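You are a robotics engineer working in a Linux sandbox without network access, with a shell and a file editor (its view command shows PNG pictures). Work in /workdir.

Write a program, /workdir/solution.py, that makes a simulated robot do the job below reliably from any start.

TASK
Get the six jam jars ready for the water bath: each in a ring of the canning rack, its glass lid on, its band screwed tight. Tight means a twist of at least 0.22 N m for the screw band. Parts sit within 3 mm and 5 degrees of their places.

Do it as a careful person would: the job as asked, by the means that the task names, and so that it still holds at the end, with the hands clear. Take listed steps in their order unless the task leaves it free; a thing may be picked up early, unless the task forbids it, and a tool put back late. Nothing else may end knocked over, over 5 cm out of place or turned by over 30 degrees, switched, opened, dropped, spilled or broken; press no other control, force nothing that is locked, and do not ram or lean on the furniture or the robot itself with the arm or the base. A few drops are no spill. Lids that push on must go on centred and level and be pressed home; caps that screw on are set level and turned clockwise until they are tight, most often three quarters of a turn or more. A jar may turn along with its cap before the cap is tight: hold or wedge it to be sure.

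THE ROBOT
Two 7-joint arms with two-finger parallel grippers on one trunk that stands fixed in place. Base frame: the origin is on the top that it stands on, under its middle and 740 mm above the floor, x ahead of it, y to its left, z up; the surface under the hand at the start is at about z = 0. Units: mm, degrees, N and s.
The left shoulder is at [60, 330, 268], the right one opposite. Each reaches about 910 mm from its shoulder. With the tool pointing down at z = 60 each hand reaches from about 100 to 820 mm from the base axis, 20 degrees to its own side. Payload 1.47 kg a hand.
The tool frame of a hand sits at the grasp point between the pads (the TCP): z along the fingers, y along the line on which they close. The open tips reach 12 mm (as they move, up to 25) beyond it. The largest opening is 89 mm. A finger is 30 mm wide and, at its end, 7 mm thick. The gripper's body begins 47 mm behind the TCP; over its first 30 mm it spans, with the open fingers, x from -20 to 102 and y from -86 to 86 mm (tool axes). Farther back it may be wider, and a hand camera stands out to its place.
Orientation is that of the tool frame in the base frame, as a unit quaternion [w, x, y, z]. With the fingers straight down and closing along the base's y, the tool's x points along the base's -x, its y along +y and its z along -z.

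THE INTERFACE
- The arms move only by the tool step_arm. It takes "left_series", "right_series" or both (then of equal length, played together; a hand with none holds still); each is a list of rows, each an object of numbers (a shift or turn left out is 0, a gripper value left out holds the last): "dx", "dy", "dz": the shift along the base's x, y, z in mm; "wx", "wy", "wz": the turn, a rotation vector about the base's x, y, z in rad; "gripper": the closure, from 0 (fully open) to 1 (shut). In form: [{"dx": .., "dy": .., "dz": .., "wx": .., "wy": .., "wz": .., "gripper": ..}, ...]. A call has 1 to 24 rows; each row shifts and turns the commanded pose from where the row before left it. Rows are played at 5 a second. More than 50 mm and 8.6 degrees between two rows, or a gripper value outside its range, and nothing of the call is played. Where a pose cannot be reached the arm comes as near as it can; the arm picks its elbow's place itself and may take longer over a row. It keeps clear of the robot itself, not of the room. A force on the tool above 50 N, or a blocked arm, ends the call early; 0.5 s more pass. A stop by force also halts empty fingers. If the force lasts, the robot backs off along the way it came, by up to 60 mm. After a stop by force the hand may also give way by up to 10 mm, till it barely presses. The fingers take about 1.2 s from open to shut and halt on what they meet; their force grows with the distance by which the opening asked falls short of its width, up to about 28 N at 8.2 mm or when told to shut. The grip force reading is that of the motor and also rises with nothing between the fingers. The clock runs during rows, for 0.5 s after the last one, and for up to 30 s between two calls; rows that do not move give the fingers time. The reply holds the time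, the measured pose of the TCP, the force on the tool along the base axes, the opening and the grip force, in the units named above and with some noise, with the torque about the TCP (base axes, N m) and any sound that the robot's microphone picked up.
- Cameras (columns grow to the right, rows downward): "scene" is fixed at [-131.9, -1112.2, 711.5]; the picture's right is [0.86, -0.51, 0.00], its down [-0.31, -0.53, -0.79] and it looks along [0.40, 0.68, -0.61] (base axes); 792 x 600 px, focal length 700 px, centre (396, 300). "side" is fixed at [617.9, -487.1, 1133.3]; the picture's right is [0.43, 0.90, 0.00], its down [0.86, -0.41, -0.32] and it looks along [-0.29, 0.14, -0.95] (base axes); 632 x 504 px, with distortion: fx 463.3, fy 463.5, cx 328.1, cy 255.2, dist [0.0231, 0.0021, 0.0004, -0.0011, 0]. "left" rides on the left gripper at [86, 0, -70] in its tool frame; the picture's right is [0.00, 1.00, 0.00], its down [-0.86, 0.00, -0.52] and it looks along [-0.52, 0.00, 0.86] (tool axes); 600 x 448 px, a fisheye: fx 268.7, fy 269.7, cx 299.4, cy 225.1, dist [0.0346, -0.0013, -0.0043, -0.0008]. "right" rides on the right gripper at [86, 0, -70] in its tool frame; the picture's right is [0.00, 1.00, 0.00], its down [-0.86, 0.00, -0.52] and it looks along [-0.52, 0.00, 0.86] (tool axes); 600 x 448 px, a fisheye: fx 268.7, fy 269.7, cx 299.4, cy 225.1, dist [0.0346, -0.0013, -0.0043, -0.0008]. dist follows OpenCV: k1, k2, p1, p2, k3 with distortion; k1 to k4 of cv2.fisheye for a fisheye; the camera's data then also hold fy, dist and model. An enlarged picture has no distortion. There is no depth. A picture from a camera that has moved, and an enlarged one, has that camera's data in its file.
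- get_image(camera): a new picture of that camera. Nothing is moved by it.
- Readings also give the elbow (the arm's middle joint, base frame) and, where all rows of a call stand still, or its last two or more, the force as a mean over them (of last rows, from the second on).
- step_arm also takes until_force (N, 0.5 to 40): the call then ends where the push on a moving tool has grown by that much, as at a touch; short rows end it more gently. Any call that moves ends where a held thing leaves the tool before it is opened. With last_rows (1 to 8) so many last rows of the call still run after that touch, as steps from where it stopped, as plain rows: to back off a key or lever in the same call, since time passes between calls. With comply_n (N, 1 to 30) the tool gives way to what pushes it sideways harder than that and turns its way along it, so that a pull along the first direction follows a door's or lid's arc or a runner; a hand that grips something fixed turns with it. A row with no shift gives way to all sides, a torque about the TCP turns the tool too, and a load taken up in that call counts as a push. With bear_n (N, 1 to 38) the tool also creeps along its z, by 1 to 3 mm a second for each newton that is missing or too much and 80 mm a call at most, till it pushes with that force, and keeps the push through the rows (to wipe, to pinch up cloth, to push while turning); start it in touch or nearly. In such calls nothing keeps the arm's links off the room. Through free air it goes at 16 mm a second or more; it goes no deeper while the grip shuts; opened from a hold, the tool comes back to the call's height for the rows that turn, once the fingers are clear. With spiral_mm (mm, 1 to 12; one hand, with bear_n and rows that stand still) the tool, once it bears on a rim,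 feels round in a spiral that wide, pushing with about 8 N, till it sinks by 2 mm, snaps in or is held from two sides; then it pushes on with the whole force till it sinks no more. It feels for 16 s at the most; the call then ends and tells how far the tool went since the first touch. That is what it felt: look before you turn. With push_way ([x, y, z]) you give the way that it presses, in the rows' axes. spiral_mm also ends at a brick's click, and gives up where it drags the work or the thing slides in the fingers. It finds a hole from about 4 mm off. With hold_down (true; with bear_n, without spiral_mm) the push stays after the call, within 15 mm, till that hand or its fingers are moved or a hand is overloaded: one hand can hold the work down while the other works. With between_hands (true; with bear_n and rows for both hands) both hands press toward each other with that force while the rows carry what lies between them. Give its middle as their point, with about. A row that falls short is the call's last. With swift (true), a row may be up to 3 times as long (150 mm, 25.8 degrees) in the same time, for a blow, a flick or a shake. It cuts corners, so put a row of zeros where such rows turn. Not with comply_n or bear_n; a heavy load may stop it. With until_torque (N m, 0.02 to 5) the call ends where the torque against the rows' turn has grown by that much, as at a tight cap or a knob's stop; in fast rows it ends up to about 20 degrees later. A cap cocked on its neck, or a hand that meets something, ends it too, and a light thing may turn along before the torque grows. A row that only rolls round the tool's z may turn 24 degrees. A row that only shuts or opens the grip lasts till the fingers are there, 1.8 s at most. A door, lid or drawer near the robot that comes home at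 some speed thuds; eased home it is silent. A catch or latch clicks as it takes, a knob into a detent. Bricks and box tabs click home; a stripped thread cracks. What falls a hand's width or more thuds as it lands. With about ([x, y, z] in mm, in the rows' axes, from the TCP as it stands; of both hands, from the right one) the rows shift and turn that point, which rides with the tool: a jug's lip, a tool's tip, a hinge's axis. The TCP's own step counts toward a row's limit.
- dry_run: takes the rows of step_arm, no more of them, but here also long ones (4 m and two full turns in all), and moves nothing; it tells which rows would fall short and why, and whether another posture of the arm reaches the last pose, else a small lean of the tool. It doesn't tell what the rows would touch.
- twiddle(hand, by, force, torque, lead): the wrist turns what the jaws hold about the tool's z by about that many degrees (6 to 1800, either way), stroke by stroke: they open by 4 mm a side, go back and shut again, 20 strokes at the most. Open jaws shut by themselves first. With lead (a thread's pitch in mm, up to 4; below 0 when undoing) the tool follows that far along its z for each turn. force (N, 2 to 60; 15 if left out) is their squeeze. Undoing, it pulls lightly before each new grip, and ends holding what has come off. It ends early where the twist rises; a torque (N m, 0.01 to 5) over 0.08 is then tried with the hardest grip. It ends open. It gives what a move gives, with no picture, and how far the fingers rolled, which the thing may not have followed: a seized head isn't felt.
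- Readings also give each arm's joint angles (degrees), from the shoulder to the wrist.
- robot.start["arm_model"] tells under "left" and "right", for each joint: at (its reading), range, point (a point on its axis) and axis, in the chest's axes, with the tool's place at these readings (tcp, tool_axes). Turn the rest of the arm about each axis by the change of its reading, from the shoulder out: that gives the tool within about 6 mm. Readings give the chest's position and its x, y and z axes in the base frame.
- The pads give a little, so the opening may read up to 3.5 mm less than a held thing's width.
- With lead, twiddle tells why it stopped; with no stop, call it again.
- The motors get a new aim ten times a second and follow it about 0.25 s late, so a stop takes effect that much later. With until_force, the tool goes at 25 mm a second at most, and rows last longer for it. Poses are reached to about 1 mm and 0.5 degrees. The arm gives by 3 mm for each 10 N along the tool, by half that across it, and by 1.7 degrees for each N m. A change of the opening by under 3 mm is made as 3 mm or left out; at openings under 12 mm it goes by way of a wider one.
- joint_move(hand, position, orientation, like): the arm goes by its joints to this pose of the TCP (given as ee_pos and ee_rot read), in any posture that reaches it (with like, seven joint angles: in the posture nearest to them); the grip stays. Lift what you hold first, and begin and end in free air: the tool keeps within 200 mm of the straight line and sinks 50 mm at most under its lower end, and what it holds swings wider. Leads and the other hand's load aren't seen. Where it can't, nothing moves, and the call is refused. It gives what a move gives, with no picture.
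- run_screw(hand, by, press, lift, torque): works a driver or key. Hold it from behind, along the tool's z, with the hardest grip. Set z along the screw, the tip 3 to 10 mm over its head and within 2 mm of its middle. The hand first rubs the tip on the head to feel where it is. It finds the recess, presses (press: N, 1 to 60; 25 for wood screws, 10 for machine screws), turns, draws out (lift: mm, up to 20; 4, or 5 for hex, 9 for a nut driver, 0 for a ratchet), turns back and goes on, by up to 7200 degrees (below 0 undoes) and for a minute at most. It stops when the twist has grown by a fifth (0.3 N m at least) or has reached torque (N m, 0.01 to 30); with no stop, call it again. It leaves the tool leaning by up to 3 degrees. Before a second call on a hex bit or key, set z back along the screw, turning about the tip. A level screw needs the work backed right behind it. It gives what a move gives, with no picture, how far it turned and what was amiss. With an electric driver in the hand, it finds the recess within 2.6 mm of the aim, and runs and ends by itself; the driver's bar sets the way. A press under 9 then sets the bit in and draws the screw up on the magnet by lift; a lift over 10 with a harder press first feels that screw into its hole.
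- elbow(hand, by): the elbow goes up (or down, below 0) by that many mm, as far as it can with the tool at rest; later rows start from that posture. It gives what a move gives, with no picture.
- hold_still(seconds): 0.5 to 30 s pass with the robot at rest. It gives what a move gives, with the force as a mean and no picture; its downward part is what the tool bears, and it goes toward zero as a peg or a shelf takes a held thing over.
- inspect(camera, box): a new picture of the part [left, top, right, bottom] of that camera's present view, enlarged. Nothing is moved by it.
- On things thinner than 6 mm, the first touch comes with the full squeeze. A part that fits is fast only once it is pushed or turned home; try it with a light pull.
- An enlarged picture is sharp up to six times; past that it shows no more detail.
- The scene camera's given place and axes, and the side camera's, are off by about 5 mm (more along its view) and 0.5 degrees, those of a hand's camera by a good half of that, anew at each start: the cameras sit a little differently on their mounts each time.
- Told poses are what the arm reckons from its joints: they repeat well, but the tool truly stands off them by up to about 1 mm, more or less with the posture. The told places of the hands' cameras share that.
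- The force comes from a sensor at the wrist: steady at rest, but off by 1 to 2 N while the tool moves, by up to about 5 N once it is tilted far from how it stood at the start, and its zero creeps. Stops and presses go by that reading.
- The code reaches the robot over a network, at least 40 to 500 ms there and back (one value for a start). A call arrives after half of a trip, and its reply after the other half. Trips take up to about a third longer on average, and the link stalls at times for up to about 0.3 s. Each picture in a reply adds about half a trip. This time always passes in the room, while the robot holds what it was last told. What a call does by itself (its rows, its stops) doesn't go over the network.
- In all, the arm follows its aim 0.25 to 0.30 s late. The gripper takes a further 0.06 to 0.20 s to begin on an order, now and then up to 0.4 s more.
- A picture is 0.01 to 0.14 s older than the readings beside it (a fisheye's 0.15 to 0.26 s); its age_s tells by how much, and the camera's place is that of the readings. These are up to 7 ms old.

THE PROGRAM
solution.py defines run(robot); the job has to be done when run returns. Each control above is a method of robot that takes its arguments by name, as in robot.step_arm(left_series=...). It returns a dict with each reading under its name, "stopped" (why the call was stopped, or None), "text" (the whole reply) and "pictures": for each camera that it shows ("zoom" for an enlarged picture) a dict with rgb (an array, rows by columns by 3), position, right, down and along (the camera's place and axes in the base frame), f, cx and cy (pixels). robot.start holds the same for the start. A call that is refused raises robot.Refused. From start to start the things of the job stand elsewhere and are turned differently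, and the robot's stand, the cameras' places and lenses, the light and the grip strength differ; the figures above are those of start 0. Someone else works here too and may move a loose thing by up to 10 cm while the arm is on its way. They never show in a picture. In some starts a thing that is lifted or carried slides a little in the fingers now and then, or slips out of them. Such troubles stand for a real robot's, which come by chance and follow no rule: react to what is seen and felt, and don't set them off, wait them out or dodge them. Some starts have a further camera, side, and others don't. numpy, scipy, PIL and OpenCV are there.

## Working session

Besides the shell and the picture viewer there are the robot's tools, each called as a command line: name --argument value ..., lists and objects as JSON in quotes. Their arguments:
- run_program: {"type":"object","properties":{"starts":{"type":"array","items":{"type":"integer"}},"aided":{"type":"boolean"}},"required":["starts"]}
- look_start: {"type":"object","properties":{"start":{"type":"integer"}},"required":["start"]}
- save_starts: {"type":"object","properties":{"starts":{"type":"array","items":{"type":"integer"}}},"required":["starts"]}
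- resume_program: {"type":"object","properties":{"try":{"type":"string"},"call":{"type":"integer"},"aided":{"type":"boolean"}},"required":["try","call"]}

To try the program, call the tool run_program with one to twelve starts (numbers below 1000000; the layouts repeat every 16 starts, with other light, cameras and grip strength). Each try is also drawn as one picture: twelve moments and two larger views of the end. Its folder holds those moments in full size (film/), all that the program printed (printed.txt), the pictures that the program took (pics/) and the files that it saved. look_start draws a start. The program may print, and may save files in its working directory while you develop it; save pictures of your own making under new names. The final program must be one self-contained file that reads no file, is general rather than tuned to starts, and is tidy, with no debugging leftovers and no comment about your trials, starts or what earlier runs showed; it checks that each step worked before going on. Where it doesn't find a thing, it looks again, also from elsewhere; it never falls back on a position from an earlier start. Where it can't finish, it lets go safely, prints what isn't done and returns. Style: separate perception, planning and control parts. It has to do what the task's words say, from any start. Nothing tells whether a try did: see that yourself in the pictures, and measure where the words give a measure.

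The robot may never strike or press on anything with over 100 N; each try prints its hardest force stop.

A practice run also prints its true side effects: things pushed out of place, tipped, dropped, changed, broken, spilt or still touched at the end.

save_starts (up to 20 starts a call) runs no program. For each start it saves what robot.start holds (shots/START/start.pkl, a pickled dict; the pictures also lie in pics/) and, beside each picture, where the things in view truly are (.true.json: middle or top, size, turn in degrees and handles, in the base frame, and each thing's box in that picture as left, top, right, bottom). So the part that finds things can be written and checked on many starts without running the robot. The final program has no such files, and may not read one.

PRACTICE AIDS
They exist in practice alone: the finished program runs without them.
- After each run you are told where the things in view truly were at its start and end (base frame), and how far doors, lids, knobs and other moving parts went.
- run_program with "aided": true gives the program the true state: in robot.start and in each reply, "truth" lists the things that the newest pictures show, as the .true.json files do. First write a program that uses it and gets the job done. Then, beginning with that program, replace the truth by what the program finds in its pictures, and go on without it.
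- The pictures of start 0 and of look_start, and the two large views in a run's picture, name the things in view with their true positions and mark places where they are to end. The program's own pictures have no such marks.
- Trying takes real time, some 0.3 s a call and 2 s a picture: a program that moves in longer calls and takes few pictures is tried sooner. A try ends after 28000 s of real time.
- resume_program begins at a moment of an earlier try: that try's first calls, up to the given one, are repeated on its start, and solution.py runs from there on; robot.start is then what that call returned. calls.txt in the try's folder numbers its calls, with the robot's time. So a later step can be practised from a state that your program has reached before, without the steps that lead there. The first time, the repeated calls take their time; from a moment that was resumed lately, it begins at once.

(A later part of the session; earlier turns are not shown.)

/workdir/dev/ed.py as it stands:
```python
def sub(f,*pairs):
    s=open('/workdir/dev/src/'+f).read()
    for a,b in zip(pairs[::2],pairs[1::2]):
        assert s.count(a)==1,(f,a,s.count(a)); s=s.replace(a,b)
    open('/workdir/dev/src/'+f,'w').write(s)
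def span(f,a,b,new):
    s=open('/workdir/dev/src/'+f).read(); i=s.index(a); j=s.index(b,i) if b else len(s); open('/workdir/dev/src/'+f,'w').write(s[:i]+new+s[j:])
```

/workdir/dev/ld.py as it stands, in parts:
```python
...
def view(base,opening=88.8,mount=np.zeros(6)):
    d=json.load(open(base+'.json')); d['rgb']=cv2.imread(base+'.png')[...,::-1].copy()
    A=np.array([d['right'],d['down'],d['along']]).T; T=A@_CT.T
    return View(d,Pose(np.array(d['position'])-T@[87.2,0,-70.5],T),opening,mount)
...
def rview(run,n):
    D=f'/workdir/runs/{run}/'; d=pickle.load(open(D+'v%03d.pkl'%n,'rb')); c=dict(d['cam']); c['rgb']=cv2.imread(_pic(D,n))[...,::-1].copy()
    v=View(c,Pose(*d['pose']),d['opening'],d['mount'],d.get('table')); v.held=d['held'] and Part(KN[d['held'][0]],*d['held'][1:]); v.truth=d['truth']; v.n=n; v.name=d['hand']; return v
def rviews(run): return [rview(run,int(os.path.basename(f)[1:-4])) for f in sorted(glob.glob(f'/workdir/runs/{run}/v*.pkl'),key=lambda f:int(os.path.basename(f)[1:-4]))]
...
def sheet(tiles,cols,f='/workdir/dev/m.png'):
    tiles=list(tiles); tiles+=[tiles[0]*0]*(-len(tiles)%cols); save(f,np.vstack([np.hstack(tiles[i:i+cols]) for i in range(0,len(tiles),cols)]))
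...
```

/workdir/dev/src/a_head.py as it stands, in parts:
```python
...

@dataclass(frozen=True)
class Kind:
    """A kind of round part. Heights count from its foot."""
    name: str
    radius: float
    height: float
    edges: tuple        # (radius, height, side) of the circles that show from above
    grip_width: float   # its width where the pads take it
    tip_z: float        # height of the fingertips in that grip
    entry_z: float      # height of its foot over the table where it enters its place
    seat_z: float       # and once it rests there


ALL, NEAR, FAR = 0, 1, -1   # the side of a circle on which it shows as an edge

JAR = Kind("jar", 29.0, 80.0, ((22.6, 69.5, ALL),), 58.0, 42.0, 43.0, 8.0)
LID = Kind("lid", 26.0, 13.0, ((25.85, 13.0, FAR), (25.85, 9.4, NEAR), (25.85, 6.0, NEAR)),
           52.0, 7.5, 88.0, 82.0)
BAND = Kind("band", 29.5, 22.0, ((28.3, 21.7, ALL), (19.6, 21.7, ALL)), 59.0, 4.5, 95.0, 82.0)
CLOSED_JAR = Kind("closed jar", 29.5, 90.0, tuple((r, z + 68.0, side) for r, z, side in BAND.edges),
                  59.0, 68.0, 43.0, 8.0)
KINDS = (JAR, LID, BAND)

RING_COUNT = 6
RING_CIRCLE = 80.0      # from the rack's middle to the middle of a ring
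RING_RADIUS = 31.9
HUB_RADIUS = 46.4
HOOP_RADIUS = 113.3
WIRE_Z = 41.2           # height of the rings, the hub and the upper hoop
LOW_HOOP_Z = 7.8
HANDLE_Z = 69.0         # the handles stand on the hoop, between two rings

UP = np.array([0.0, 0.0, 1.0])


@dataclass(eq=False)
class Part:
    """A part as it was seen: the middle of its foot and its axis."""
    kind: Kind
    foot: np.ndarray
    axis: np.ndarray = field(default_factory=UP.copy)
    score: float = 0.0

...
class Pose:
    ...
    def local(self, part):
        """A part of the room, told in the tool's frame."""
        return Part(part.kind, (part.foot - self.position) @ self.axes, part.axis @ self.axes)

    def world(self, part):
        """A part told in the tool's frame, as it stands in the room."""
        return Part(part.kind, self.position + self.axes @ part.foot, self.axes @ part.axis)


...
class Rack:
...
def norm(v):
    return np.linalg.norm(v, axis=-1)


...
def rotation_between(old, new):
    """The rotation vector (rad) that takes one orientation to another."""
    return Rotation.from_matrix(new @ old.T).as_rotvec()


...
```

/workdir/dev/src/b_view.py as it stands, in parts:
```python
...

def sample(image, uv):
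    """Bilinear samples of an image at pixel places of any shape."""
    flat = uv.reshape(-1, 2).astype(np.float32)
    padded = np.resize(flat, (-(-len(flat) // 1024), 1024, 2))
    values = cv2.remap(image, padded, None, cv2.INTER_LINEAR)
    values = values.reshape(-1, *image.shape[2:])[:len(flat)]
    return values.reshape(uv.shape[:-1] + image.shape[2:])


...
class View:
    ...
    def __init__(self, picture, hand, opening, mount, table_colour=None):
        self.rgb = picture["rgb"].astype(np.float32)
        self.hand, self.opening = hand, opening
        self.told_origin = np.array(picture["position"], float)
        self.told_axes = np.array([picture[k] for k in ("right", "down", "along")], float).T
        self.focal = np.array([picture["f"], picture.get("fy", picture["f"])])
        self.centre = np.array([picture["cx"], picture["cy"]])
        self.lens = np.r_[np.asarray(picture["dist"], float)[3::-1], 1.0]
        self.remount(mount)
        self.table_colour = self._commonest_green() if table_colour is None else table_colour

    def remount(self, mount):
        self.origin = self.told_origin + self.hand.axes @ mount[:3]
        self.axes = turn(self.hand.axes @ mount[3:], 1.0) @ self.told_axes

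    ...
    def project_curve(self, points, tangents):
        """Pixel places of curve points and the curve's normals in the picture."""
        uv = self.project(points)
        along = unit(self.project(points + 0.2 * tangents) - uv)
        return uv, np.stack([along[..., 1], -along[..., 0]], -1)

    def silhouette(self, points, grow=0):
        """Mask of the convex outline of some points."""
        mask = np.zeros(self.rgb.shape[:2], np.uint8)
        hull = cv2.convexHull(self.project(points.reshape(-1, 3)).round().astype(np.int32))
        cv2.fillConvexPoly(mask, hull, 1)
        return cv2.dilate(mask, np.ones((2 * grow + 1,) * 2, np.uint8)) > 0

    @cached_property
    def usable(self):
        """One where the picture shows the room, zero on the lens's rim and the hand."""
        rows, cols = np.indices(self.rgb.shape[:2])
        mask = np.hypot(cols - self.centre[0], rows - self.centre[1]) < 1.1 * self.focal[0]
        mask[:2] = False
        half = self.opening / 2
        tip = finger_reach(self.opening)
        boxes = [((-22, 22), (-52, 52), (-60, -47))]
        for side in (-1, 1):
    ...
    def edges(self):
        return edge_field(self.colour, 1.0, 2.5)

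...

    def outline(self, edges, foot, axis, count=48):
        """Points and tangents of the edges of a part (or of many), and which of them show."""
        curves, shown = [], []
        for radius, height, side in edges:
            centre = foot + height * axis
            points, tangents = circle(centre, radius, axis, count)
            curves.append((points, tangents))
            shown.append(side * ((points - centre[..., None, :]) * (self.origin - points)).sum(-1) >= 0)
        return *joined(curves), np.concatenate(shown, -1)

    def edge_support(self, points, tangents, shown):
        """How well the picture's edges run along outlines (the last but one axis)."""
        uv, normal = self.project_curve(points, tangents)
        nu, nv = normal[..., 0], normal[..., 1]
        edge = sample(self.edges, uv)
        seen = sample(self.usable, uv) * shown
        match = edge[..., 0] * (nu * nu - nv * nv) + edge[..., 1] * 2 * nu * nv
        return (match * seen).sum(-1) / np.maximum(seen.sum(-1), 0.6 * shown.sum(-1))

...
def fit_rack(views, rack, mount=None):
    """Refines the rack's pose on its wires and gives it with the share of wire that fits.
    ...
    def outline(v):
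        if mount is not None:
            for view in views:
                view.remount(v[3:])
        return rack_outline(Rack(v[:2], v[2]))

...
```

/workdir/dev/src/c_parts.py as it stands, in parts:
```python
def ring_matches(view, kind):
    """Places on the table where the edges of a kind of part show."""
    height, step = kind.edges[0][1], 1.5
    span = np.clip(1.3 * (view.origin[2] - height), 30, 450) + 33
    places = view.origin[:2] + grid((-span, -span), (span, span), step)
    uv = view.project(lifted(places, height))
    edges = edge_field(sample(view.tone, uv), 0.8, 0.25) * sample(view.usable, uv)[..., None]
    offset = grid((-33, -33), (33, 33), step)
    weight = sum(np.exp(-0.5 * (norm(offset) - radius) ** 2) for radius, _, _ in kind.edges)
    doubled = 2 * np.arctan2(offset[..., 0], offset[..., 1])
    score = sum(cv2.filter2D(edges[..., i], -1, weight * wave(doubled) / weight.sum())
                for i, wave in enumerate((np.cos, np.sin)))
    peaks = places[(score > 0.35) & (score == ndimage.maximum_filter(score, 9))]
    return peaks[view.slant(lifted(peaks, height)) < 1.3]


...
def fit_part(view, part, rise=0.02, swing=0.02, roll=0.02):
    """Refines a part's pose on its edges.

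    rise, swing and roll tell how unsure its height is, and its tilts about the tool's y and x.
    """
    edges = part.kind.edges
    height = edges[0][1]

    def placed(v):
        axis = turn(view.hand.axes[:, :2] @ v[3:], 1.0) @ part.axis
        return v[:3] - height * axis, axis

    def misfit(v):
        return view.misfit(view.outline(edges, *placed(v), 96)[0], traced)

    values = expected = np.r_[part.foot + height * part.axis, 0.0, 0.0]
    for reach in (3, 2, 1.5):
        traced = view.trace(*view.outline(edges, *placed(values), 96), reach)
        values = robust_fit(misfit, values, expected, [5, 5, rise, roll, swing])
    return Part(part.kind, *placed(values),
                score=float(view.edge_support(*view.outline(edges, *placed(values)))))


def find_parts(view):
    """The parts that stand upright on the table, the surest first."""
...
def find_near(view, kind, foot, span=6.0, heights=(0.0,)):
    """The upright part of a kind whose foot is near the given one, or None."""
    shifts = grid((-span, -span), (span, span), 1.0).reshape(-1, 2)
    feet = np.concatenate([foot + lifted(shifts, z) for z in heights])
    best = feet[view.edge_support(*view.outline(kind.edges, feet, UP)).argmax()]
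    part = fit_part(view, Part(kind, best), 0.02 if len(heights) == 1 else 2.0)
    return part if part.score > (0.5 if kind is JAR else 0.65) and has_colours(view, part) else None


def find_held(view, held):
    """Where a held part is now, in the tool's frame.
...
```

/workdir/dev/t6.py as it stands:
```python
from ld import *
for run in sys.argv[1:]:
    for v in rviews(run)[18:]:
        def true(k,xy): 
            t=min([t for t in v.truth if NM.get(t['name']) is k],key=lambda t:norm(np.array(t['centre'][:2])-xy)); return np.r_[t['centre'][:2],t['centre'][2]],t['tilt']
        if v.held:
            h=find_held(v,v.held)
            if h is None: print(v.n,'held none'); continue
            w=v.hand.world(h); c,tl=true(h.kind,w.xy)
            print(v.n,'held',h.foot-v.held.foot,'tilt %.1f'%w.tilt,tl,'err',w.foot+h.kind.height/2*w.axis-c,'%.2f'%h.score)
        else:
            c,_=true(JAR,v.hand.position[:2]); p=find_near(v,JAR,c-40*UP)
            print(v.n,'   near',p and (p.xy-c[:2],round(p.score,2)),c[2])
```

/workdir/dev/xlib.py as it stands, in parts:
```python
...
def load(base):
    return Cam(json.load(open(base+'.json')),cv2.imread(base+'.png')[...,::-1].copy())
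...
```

View /workdir/dev/m.png

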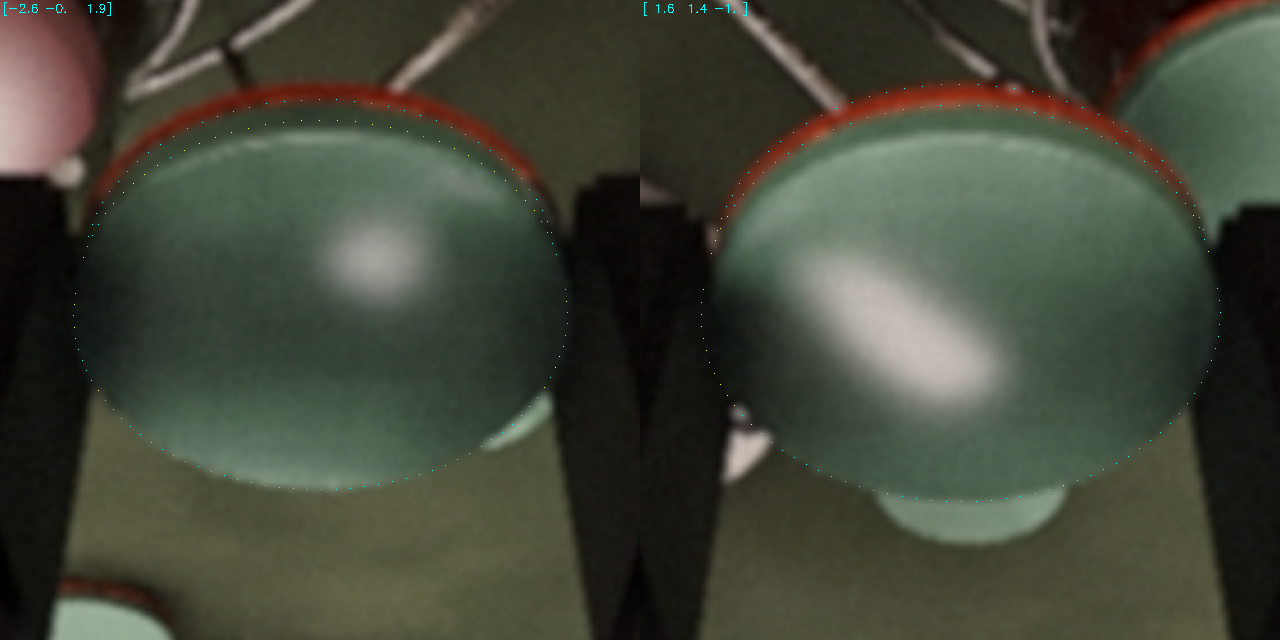

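```bash
cd /workdir/dev && cat > t5.py <<'E'
from ld import *
T=[]
for n in (240,307,328,394,460,404):
    v=rview('014_start12',n); print(n,v.opening,v.held.foot,(v.told_origin-v.hand.position)@v.hand.axes, np.degrees(rotation_between(_CT if 0 else np.eye(3),v.hand.axes.T@v.told_axes)))
    t=cv2.resize(np.clip(v.rgb[225:400,195:405]**.6*11,0,255).astype(np.uint8),None,fx=2,fy=2,interpolation=cv2.INTER_CUBIC); t[::40,::4]=255;t[::4,::40]=255; T.append(t)
sheet(T,3)
E
python3 t5.py
```

```text
240 52.0 [-0.48  0.   29.1 ] [ 84.48   0.97 -69.7 ] [-24.26 -24.44  87.83]
307 51.7 [-0.38  0.   28.9 ] [ 87.96  -0.12 -69.87] [-24.49 -24.39  87.71]
328 51.2 [-0.38  0.   29.19] [ 86.11   1.82 -69.9 ] [-24.34 -24.61  87.67]
394 52.0 [ 0.12  0.   29.4 ] [ 85.9    1.55 -70.07] [-24.33 -24.47  87.67]
460 51.7 [ 0.63  0.   29.1 ] [ 86.19   1.72 -70.  ] [-24.37 -24.46  87.63]
404 52.0 [ 3.71  1.43 25.18] [ 85.59   1.76 -69.83] [-24.4  -24.53  87.67]
```

View /workdir/dev/m.png

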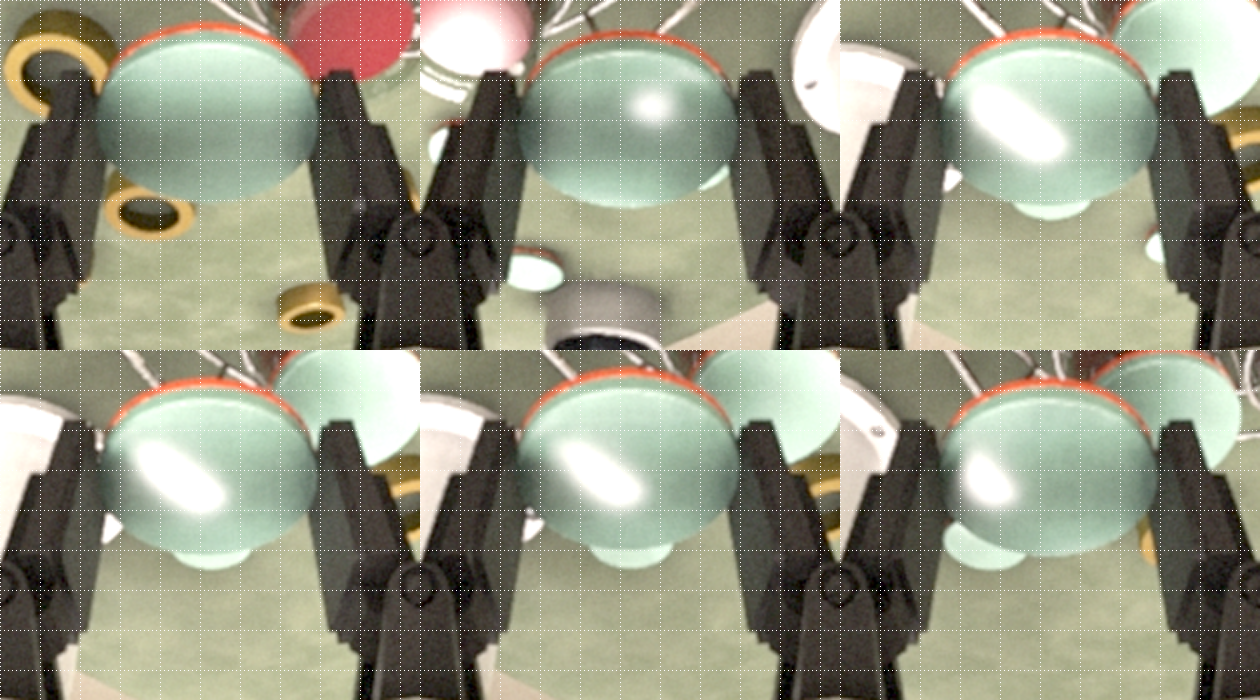

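```bash
cd /workdir/dev && cat > t5.py <<'E'
from ld import *
from ld import _CT
for run in ('014_start12','014_start5','014_start10','013_start0'):
  V=rviews(run)
  for h in ('left','right'):
    W=[v for v in V if v.name==h]
    A=np.vstack([np.hstack([v.hand.axes,np.eye(3)]) for v in W]); b=np.concatenate([v.told_origin-v.hand.position-v.hand.axes@[86,0,-70] for v in W])
    x=np.linalg.lstsq(A,b,rcond=1e-2)[0]; 
    c=np.concatenate([np.degrees(rotation_between(v.hand.axes@_CT,v.told_axes)) for v in W]); y=np.linalg.lstsq(A,c,rcond=1e-2)[0]
    print(run,h,len(W),'pos tool/base',x,'res %.2f'%np.std(A@x-b),'rot',y,'res %.3f'%np.std(A@y-c),'mount',W[-1].hand.axes.T@(W[-1].origin-W[-1].told_origin))
E
python3 t5.py; python3 - <<'E'
import pickle,numpy as np
for s in (0,5,10,12):
    d=pickle.load(open(f'/workdir/shots/{s}/start.pkl','rb')); t=d['text']; i=t.find('rides'); print(s,len(t),t[i-10:i+60] if i>0 else t[:200], list(d)[-3:])
E
```

```text
014_start12 left 9 pos tool/base [ 0.39 -0.1  -0.44  0.83 -0.84  0.44] res 0.13 rot [-0.    0.09  0.06  0.01  0.05 -0.06] res 0.034 mount [0. 0. 0.]
014_start12 right 66 pos tool/base [ 0.25 -0.01 -0.26  1.34 -1.23 -0.37] res 0.16 rot [ 0.    0.11  0.33 -0.01  0.06  0.19] res 0.042 mount [ 3.04 -0.26 -2.06]
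014_start5 left 26 pos tool/base [ 0.55  0.04 -0.23 -0.39 -0.89  0.24] res 0.17 rot [-0.    0.09  0.03 -0.03 -0.06 -0.03] res 0.043 mount [-0.36  1.95 -3.89]
014_start5 right 10 pos tool/base [ 0.29  0.    0.08 -0.4  -1.43 -0.08] res 0.14 rot [-0.01  0.1   0.03 -0.06 -0.1  -0.03] res 0.043 mount [ 3.78 -1.56 -3.05]
014_start10 left 39 pos tool/base [ 0.25 -0.02 -0.79 -0.53  1.23  0.1 ] res 0.16 rot [-0.    0.11 -0.27 -0.02  0.   -0.2 ] res 0.040 mount [-2.95  2.57 -1.28]
014_start10 right 21 pos tool/base [ 0.26  0.05  0.08 -0.88  1.79 -0.08] res 0.17 rot [ 0.02  0.12 -0.04 -0.01 -0.    0.04] res 0.044 mount [ 1.12 -1.14 -2.27]
013_start0 left 11 pos tool/base [ 0.26  0.03 -0.41 -0.8  -0.85  0.41] res 0.17 rot [-0.    0.1  -0.   -0.01 -0.1   0.  ] res 0.046 mount [-4.22 -2.57  3.75]
013_start0 right 25 pos tool/base [ 0.27  0.02  0.07 -1.29 -1.18 -0.08] res 0.17 rot [ 0.01  0.1   0.   -0.03 -0.09 -0.  ] res 0.042 mount [1.53 1.01 0.84]
0 671 clock: 0.0
left_ee_pos: [461.6, -36.7, 248.0]
left_ee_rot: [0.0, -0.001, 1.0, -0.001]
left_ft_force: [0.0, 0.0, 0.0]
left_moment: [0.0, 0.0, 0.0]
left_width: 88.8
left_finger_force: 0.0
left_joint ang ['chest axes', 'pictures', 'arm_model']
5 687 clock: 0.0
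left_ee_pos: [386.8, 63.6, 302.4]
left_ee_rot: [-0.001, -0.001, 1.0, 0.0]
left_ft_force: [0.0, 0.0, 0.0]
left_moment: [0.0, 0.0, 0.0]
left_width: 88.7
left_finger_force: 0.0
left_joint angl ['head pan, tilt', 'pictures', 'arm_model']
10 671 clock: 0.0
left_ee_pos: [385.3, 69.7, 312.0]
left_ee_rot: [0.0, 0.0, 1.0, 0.0]
left_ft_force: [0.0, 0.0, 0.0]
left_moment: [0.0, 0.0, 0.0]
left_width: 88.8
left_finger_force: 0.1
left_joint angles: [3 ['chest axes', 'pictures', 'arm_model']
12 656 clock: 0.0
left_ee_pos: [389.3, -42.0, 334.5]
left_ee_rot: [0.0, 0.0, 1.0, 0.0]
left_ft_force: [0.0, 0.0, 0.0]
left_moment: [0.0, 0.0, 0.0]
left_width: 88.7
left_finger_force: 0.0
left_joint angles: [ ['chest axes', 'pictures', 'arm_model']
```

```bash
cd /workdir/dev && cat > t5.py <<'E'
from ld import *
from ld import _CT
for run,h in (('014_start12','right'),('014_start5','left'),('014_start10','left'),('013_start0','right')):
  V=[v for v in rviews(run) if v.name==h]; t=V[5].truth[0]; assert 'rack' in t['name']
  R0=V[0].hand.axes.T@V[0].told_axes
  for var in 'ABC':
    for v in V:
        if var=='B': v.told_origin=v.hand.position+v.hand.axes@[86,0,-70]
        if var=='C': v.told_axes=v.hand.axes@R0
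    r,share,m=fit_rack(V[5:9],Rack(np.array(t['centre'][:2]),t['yaw']),np.zeros(6))
    E=[]
    for v in V[5:9]+[v for v in V if v.held and v.held.kind is JAR]:
        v.remount(m); E.append(fit_rack([v],r)[0].xy-r.xy)
    print(run,var,r.xy-t['centre'][:2],round(share,3),m,'scatter',np.sqrt(np.mean(np.square(E[:4]))).round(2),np.sqrt(np.mean(np.square(E[4:]))).round(2))
E
python3 t5.py
```

```text
014_start12 A [ 1.15 -1.46] 0.839 [ 3.04 -0.27 -2.06 -0.32 -0.16 -0.23] scatter 0.05 0.22
014_start12 B [-0.11 -0.28] 0.84 [ 3.25 -0.13 -1.81 -0.3  -0.19 -0.17] scatter 0.06 0.24
014_start12 C [ 0.22 -0.29] 0.809 [ 3.3   0.15 -1.93 -0.29 -0.21 -0.06] scatter 0.17 0.29
014_start5 A [-0.46 -0.64] 0.796 [-1.96  2.52 -4.26  0.09 -0.03 -0.13] scatter 0.14 0.58
014_start5 B [0.09 0.3 ] 0.79 [-1.46  2.55 -4.47  0.06 -0.05 -0.05] scatter 0.11 0.41
014_start5 C [-0.26  0.43] 0.811 [-1.51  2.75 -4.55  0.02  0.    0.03] scatter 0.06 0.45
014_start10 A [-0.39  0.28] 0.847 [-2.95  2.58 -1.28 -0.06  0.19  0.18] scatter 0.08 0.23
014_start10 B [ 0.15 -0.93] 0.845 [-2.58  2.39 -2.22 -0.09  0.2   0.15] scatter 0.08 0.14
014_start10 C [ 0.24 -0.86] 0.841 [-2.65  2.09 -2.17 -0.17  0.22 -0.01] scatter 0.13 0.23
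013_start0 A [-1.26 -1.42] 0.858 [ 1.53  1.02  0.84  0.05 -0.2   0.2 ] scatter 0.09 0.28
013_start0 B [-0.08 -0.32] 0.831 [ 1.8   0.7   1.09  0.01 -0.22  0.15] scatter 0.13 0.34
013_start0 C [-0.3  -0.18] 0.849 [ 1.87  0.51  1.18  0.02 -0.15  0.12] scatter 0.09 0.26
```

```bash
cd /workdir/dev && python3 - <<'E'
from ed import *
span('a_head.py','@dataclass(frozen=True)','KINDS =','''ALL, NEAR, FAR = 0, 1, -1   # the side of a circle on which it shows as an edge


@dataclass(frozen=True)
class Kind:
    """A kind of round part. Heights count from its foot."""
    name: str
    radius: float
    height: float
    hue: tuple          # weights of red, green and blue that make its top stand out
    edges: tuple        # (radius, height, side) of its top's edges; a hole's radius is negative
    tip_z: float        # height of the fingertips when it is gripped from above
    entry_z: float      # height of its foot over the table where it enters its place
    seat_z: float       # and once it rests there

    @property
    def width(self):
        return 2 * self.radius


JAR = Kind("jar", 29.0, 80.0, (1.05, -0.95, 0.05), ((22.6, 69.5, ALL),),
           tip_z=42.0, entry_z=43.0, seat_z=8.0)
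LID = Kind("lid", 26.0, 13.0, (-0.9, 0.6, 0.6), ((25.85, 13.0, FAR), (25.85, 9.4, NEAR)),
           tip_z=7.5, entry_z=88.0, seat_z=82.0)
BAND = Kind("band", 29.5, 22.0, (0.75, 0.1, -0.45), ((28.3, 21.7, ALL), (-19.6, 21.7, ALL)),
            tip_z=4.5, entry_z=95.0, seat_z=82.0)
CLOSED_JAR = Kind("closed jar", 29.5, 90.0, BAND.hue, ((28.3, 89.7, ALL), (-19.6, 89.7, ALL)),
                  tip_z=68.0, entry_z=43.0, seat_z=8.0)
''')
import glob
for f in glob.glob('src/*.py'):
    s=open(f).read().replace('grip_width','width').replace('view.outline(kind.edges,','view.outline(kind,').replace('view.outline(edges,','view.outline(kind,'); open(f,'w').write(s)
sub('b_view.py','''        self.told_origin = np.array(picture["position"], float)
''','','self.told_origin + self.hand.axes @ mount[:3]','self.hand.position + self.hand.axes @ (CAMERA_PLACE + mount[:3])','''

def sample(''','''
CAMERA_PLACE = np.array([86.0, 0.0, -70.0])     # in the tool's frame


def sample(''')
span('b_view.py','    @cached_property\n    def colour','    @cached_property\n    def wires','''    def slopes(self, hue):
        """The gradient of a hue, with a length that saturates at one."""
        if hue not in self._slopes:
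            smooth = cv2.GaussianBlur(self.rgb @ np.float32(hue), (0, 0), 1.0)
            slope = np.dstack(np.gradient(smooth)[::-1])
            self._slopes[hue] = slope / np.hypot(norm(slope), 2.0)[..., None]
        return self._slopes[hue]

''')
sub('b_view.py','''        self.remount(mount)
        self.table''','''        self._slopes = {}
        self.remount(mount)
        self.table''','def outline(self, edges,','def outline(self, kind,','side in edges','side in kind.edges')
span('b_view.py','    def edge_support','    def misfit','''    def support(self, kind, foot, axis, count=48):
        """How well the picture's edges run along those of a part (or of many), from 0 to 1."""
        points, tangents, shown = self.outline(kind, foot, axis, count)
        uv, inward = self.project_curve(points, tangents)
        match = np.maximum((sample(self.slopes(kind.hue), uv) * inward).sum(-1), 0) ** 3
        seen = sample(self.usable, uv) * shown
        return (match * seen).sum(-1) / np.maximum(seen.sum(-1), 0.6 * shown.sum(-1))

    def trace(self, points, tangents, shown, reach, hue=None):
        """Finds the edge of a hue (or else a wire) beside each curve point, within reach pixels.

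        Gives the pixel places, the normals and which of the points have one.
        """
        uv, normal = self.project_curve(points, tangents)
        steps = np.arange(-reach - 2, reach + 2.01, 0.125)
        profile = sample(self.rgb, uv[:, None] + normal[:, None] * steps[:, None])
        if hue:
            strength = 8 * ndimage.gaussian_filter1d(profile @ hue, 5, 1, order=1, mode="nearest")
        else:
            strength = -64 * ndimage.gaussian_filter1d(profile.mean(-1), 7, 1, order=2, mode="nearest")
        strength, steps = strength[:, 16:-16], steps[16:-16]
        best = strength.argmax(1)
        found = ((best > 0) & (best < len(steps) - 1) & (strength.max(1) > 3)
                 & (sample(self.usable, uv) > 0.9) & shown)
        return uv + normal * steps[best, None], normal, found

''')
sub('c_parts.py','''    edges = part.kind.edges
    height = edges[0][1]
''','''    kind, height = part.kind, part.kind.edges[0][1]
''','96), reach)','96), reach, kind.hue)','''    return Part(part.kind, *placed(values),
                score=float(view.edge_support(*view.outline(kind, *placed(values)))))''','''    return Part(kind, *placed(values), score=float(view.support(kind, *placed(values))))''',
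'view.edge_support(*view.outline(kind, feet, UP))','view.support(kind, feet, UP)','''view.edge_support(*view.outline(kind, tops - height * axis, axis, 32))
                           for axis''','view.support(kind, tops - height * axis, axis, 32) for axis','(norm(offset) - radius)','(norm(offset) - abs(radius))')
E
cat > t7.py <<'E'
from ld import *
for v in [v for v in rviews('014_start12') if v.n>228]:
    if v.held and v.held.foot[1]==0:
        h=find_held(v,v.held); w=v.hand.world(h);print('  held',v.n,h.foot,h.foot-v.held.foot,round(h.score,2),end='')
    elif not v.held and v.hand.position[2]<90:
        p=min(find_parts(v),key=lambda p:norm(p.xy-v.hand.position[:2])); q=fit_part(v,p,5); r=fit_part(v,p,5,5,5); print('\n  table',v.n,q.foot[2].round(2),r.foot[2].round(2),np.degrees(v.hand.local(r).axis[:2]),round(q.score,2),end='')
print()
E
python3 t7.py;  python3 t6.py 014_start5 013_start0 2>&1 | head -40
```

```text
  table 233 -0.59 -0.42 [-0.49 -0.06] 0.94  held 240 [ 0.59 -0.37 28.71] [ 1.06 -0.37 -0.39] 0.79
  table 300 -0.14 -0.1 [ 0.03 -0.15] 0.95  held 307 [-0.75  0.05 27.66] [-0.38  0.05 -1.24] 0.64
  table 321 -0.35 -0.01 [-0.51  0.6 ] 0.93  held 328 [-0.58 -0.44 27.73] [-0.2  -0.44 -1.46] 0.55
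  table 374 -0.73 0.19 [-1.61  0.09] 0.94
  table 387 -0.36 -0.13 [-0.53  0.21] 0.95  held 394 [-0.85 -0.37 28.46] [-0.97 -0.37 -0.94] 0.56
  table 453 0.21 0.32 [-0.39 -0.07] 0.96  held 460 [ 1.29 -0.3  28.48] [ 0.66 -0.3  -0.61] 0.59
77    near (array([-0.74,  2.11]), 0.87) 40.0
84 held [-1.31 -1.56  2.62] tilt 0.3 0 err [-1.57 -0.13 -2.62] 0.42
94 held [-0.17  0.08  1.54] tilt 0.3 0 err [-0.96 -0.7  -2.9 ] 0.46
103    near (array([-0.87,  1.86]), 0.81) 48.0
108    near (array([-1.06,  0.45]), 0.81) 40.0
115 held [-0.67 -1.33  1.87] tilt 0.2 0 err [ 0.15  0.74 -2.17] 0.38
124    near (array([0.8 , 0.96]), 0.84) 48.0
129    near (array([0.31, 1.87]), 0.77) 40.0
136 held [ 3.16 -1.26 -1.35] tilt 0.4 0 err [ 2.64 -2.7   1.65] 0.42
146 held [-3.98 -0.76  2.47] tilt 0.2 0 err [ 0.79  0.67 -1.23] 0.47
155    near (array([1.18, 0.03]), 0.84) 48.0
160    near (array([0.99, 1.45]), 0.74) 40.0
167 held [ 0.43 -1.69  0.4 ] tilt 0.4 1 err [ 2.94 -0.27 -0.12] 0.60
176    near (array([2.  , 0.43]), 0.82) 48.0
181    near (array([1.91, 1.07]), 0.71) 40.0
188 held [ 1.56 -0.98  2.4 ] tilt 0.3 0 err [3.7  1.08 0.71] 0.29
197    near (array([1.1 , 1.35]), 0.72) 48.0
205    near (array([-0.35, -0.39]), 0.67) 40.0
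80    near (array([-0.13, -0.38]), 0.81) 40.0
87 held [ 0.92 -0.3   0.1 ] tilt 0.2 0 err [-0.15  0.23 -0.3 ] 0.67
96    near (array([0.  , 0.45]), 0.9) 48.0
101    near (array([ 0.12, -0.23]), 0.84) 40.0
108 held [0.26 0.52 0.25] tilt 0.2 0 err [ 0.1  -0.4  -0.36] 0.66
117    near (array([ 0.48, -0.66]), 0.92) 48.0
122    near (array([0.56, 0.1 ]), 0.88) 40.0
129 held [0.67 0.26 2.17] tilt 0.3 0 err [-0.77 -0.81 -1.87] 0.28
138    near (array([ 0.53, -0.1 ]), 0.89) 48.0
143    near (array([-0.22, -0.66]), 0.89) 40.0
150 held [0.54 0.3  1.31] tilt 0.2 0 err [-1.51 -0.22 -1.5 ] 0.47
159    near (array([0.49, 0.04]), 0.89) 48.0
164    near (array([-0.29, -0.76]), 0.86) 40.0
167    near (array([-0.06, -0.56]), 0.95) 40.0
174 held [0.96 0.18 2.42] tilt 0.0 0 err [ 1.91  3.07 -2.72] 0.34
183    near (array([0.75, 0.8 ]), 0.91) 48.0
191    near (array([0.96, 0.04]), 0.83) 40.0
198 held [-2.22 -0.19  3.19] tilt 0.3 0 err [-0.97  2.12 -3.3 ] 0.32
```

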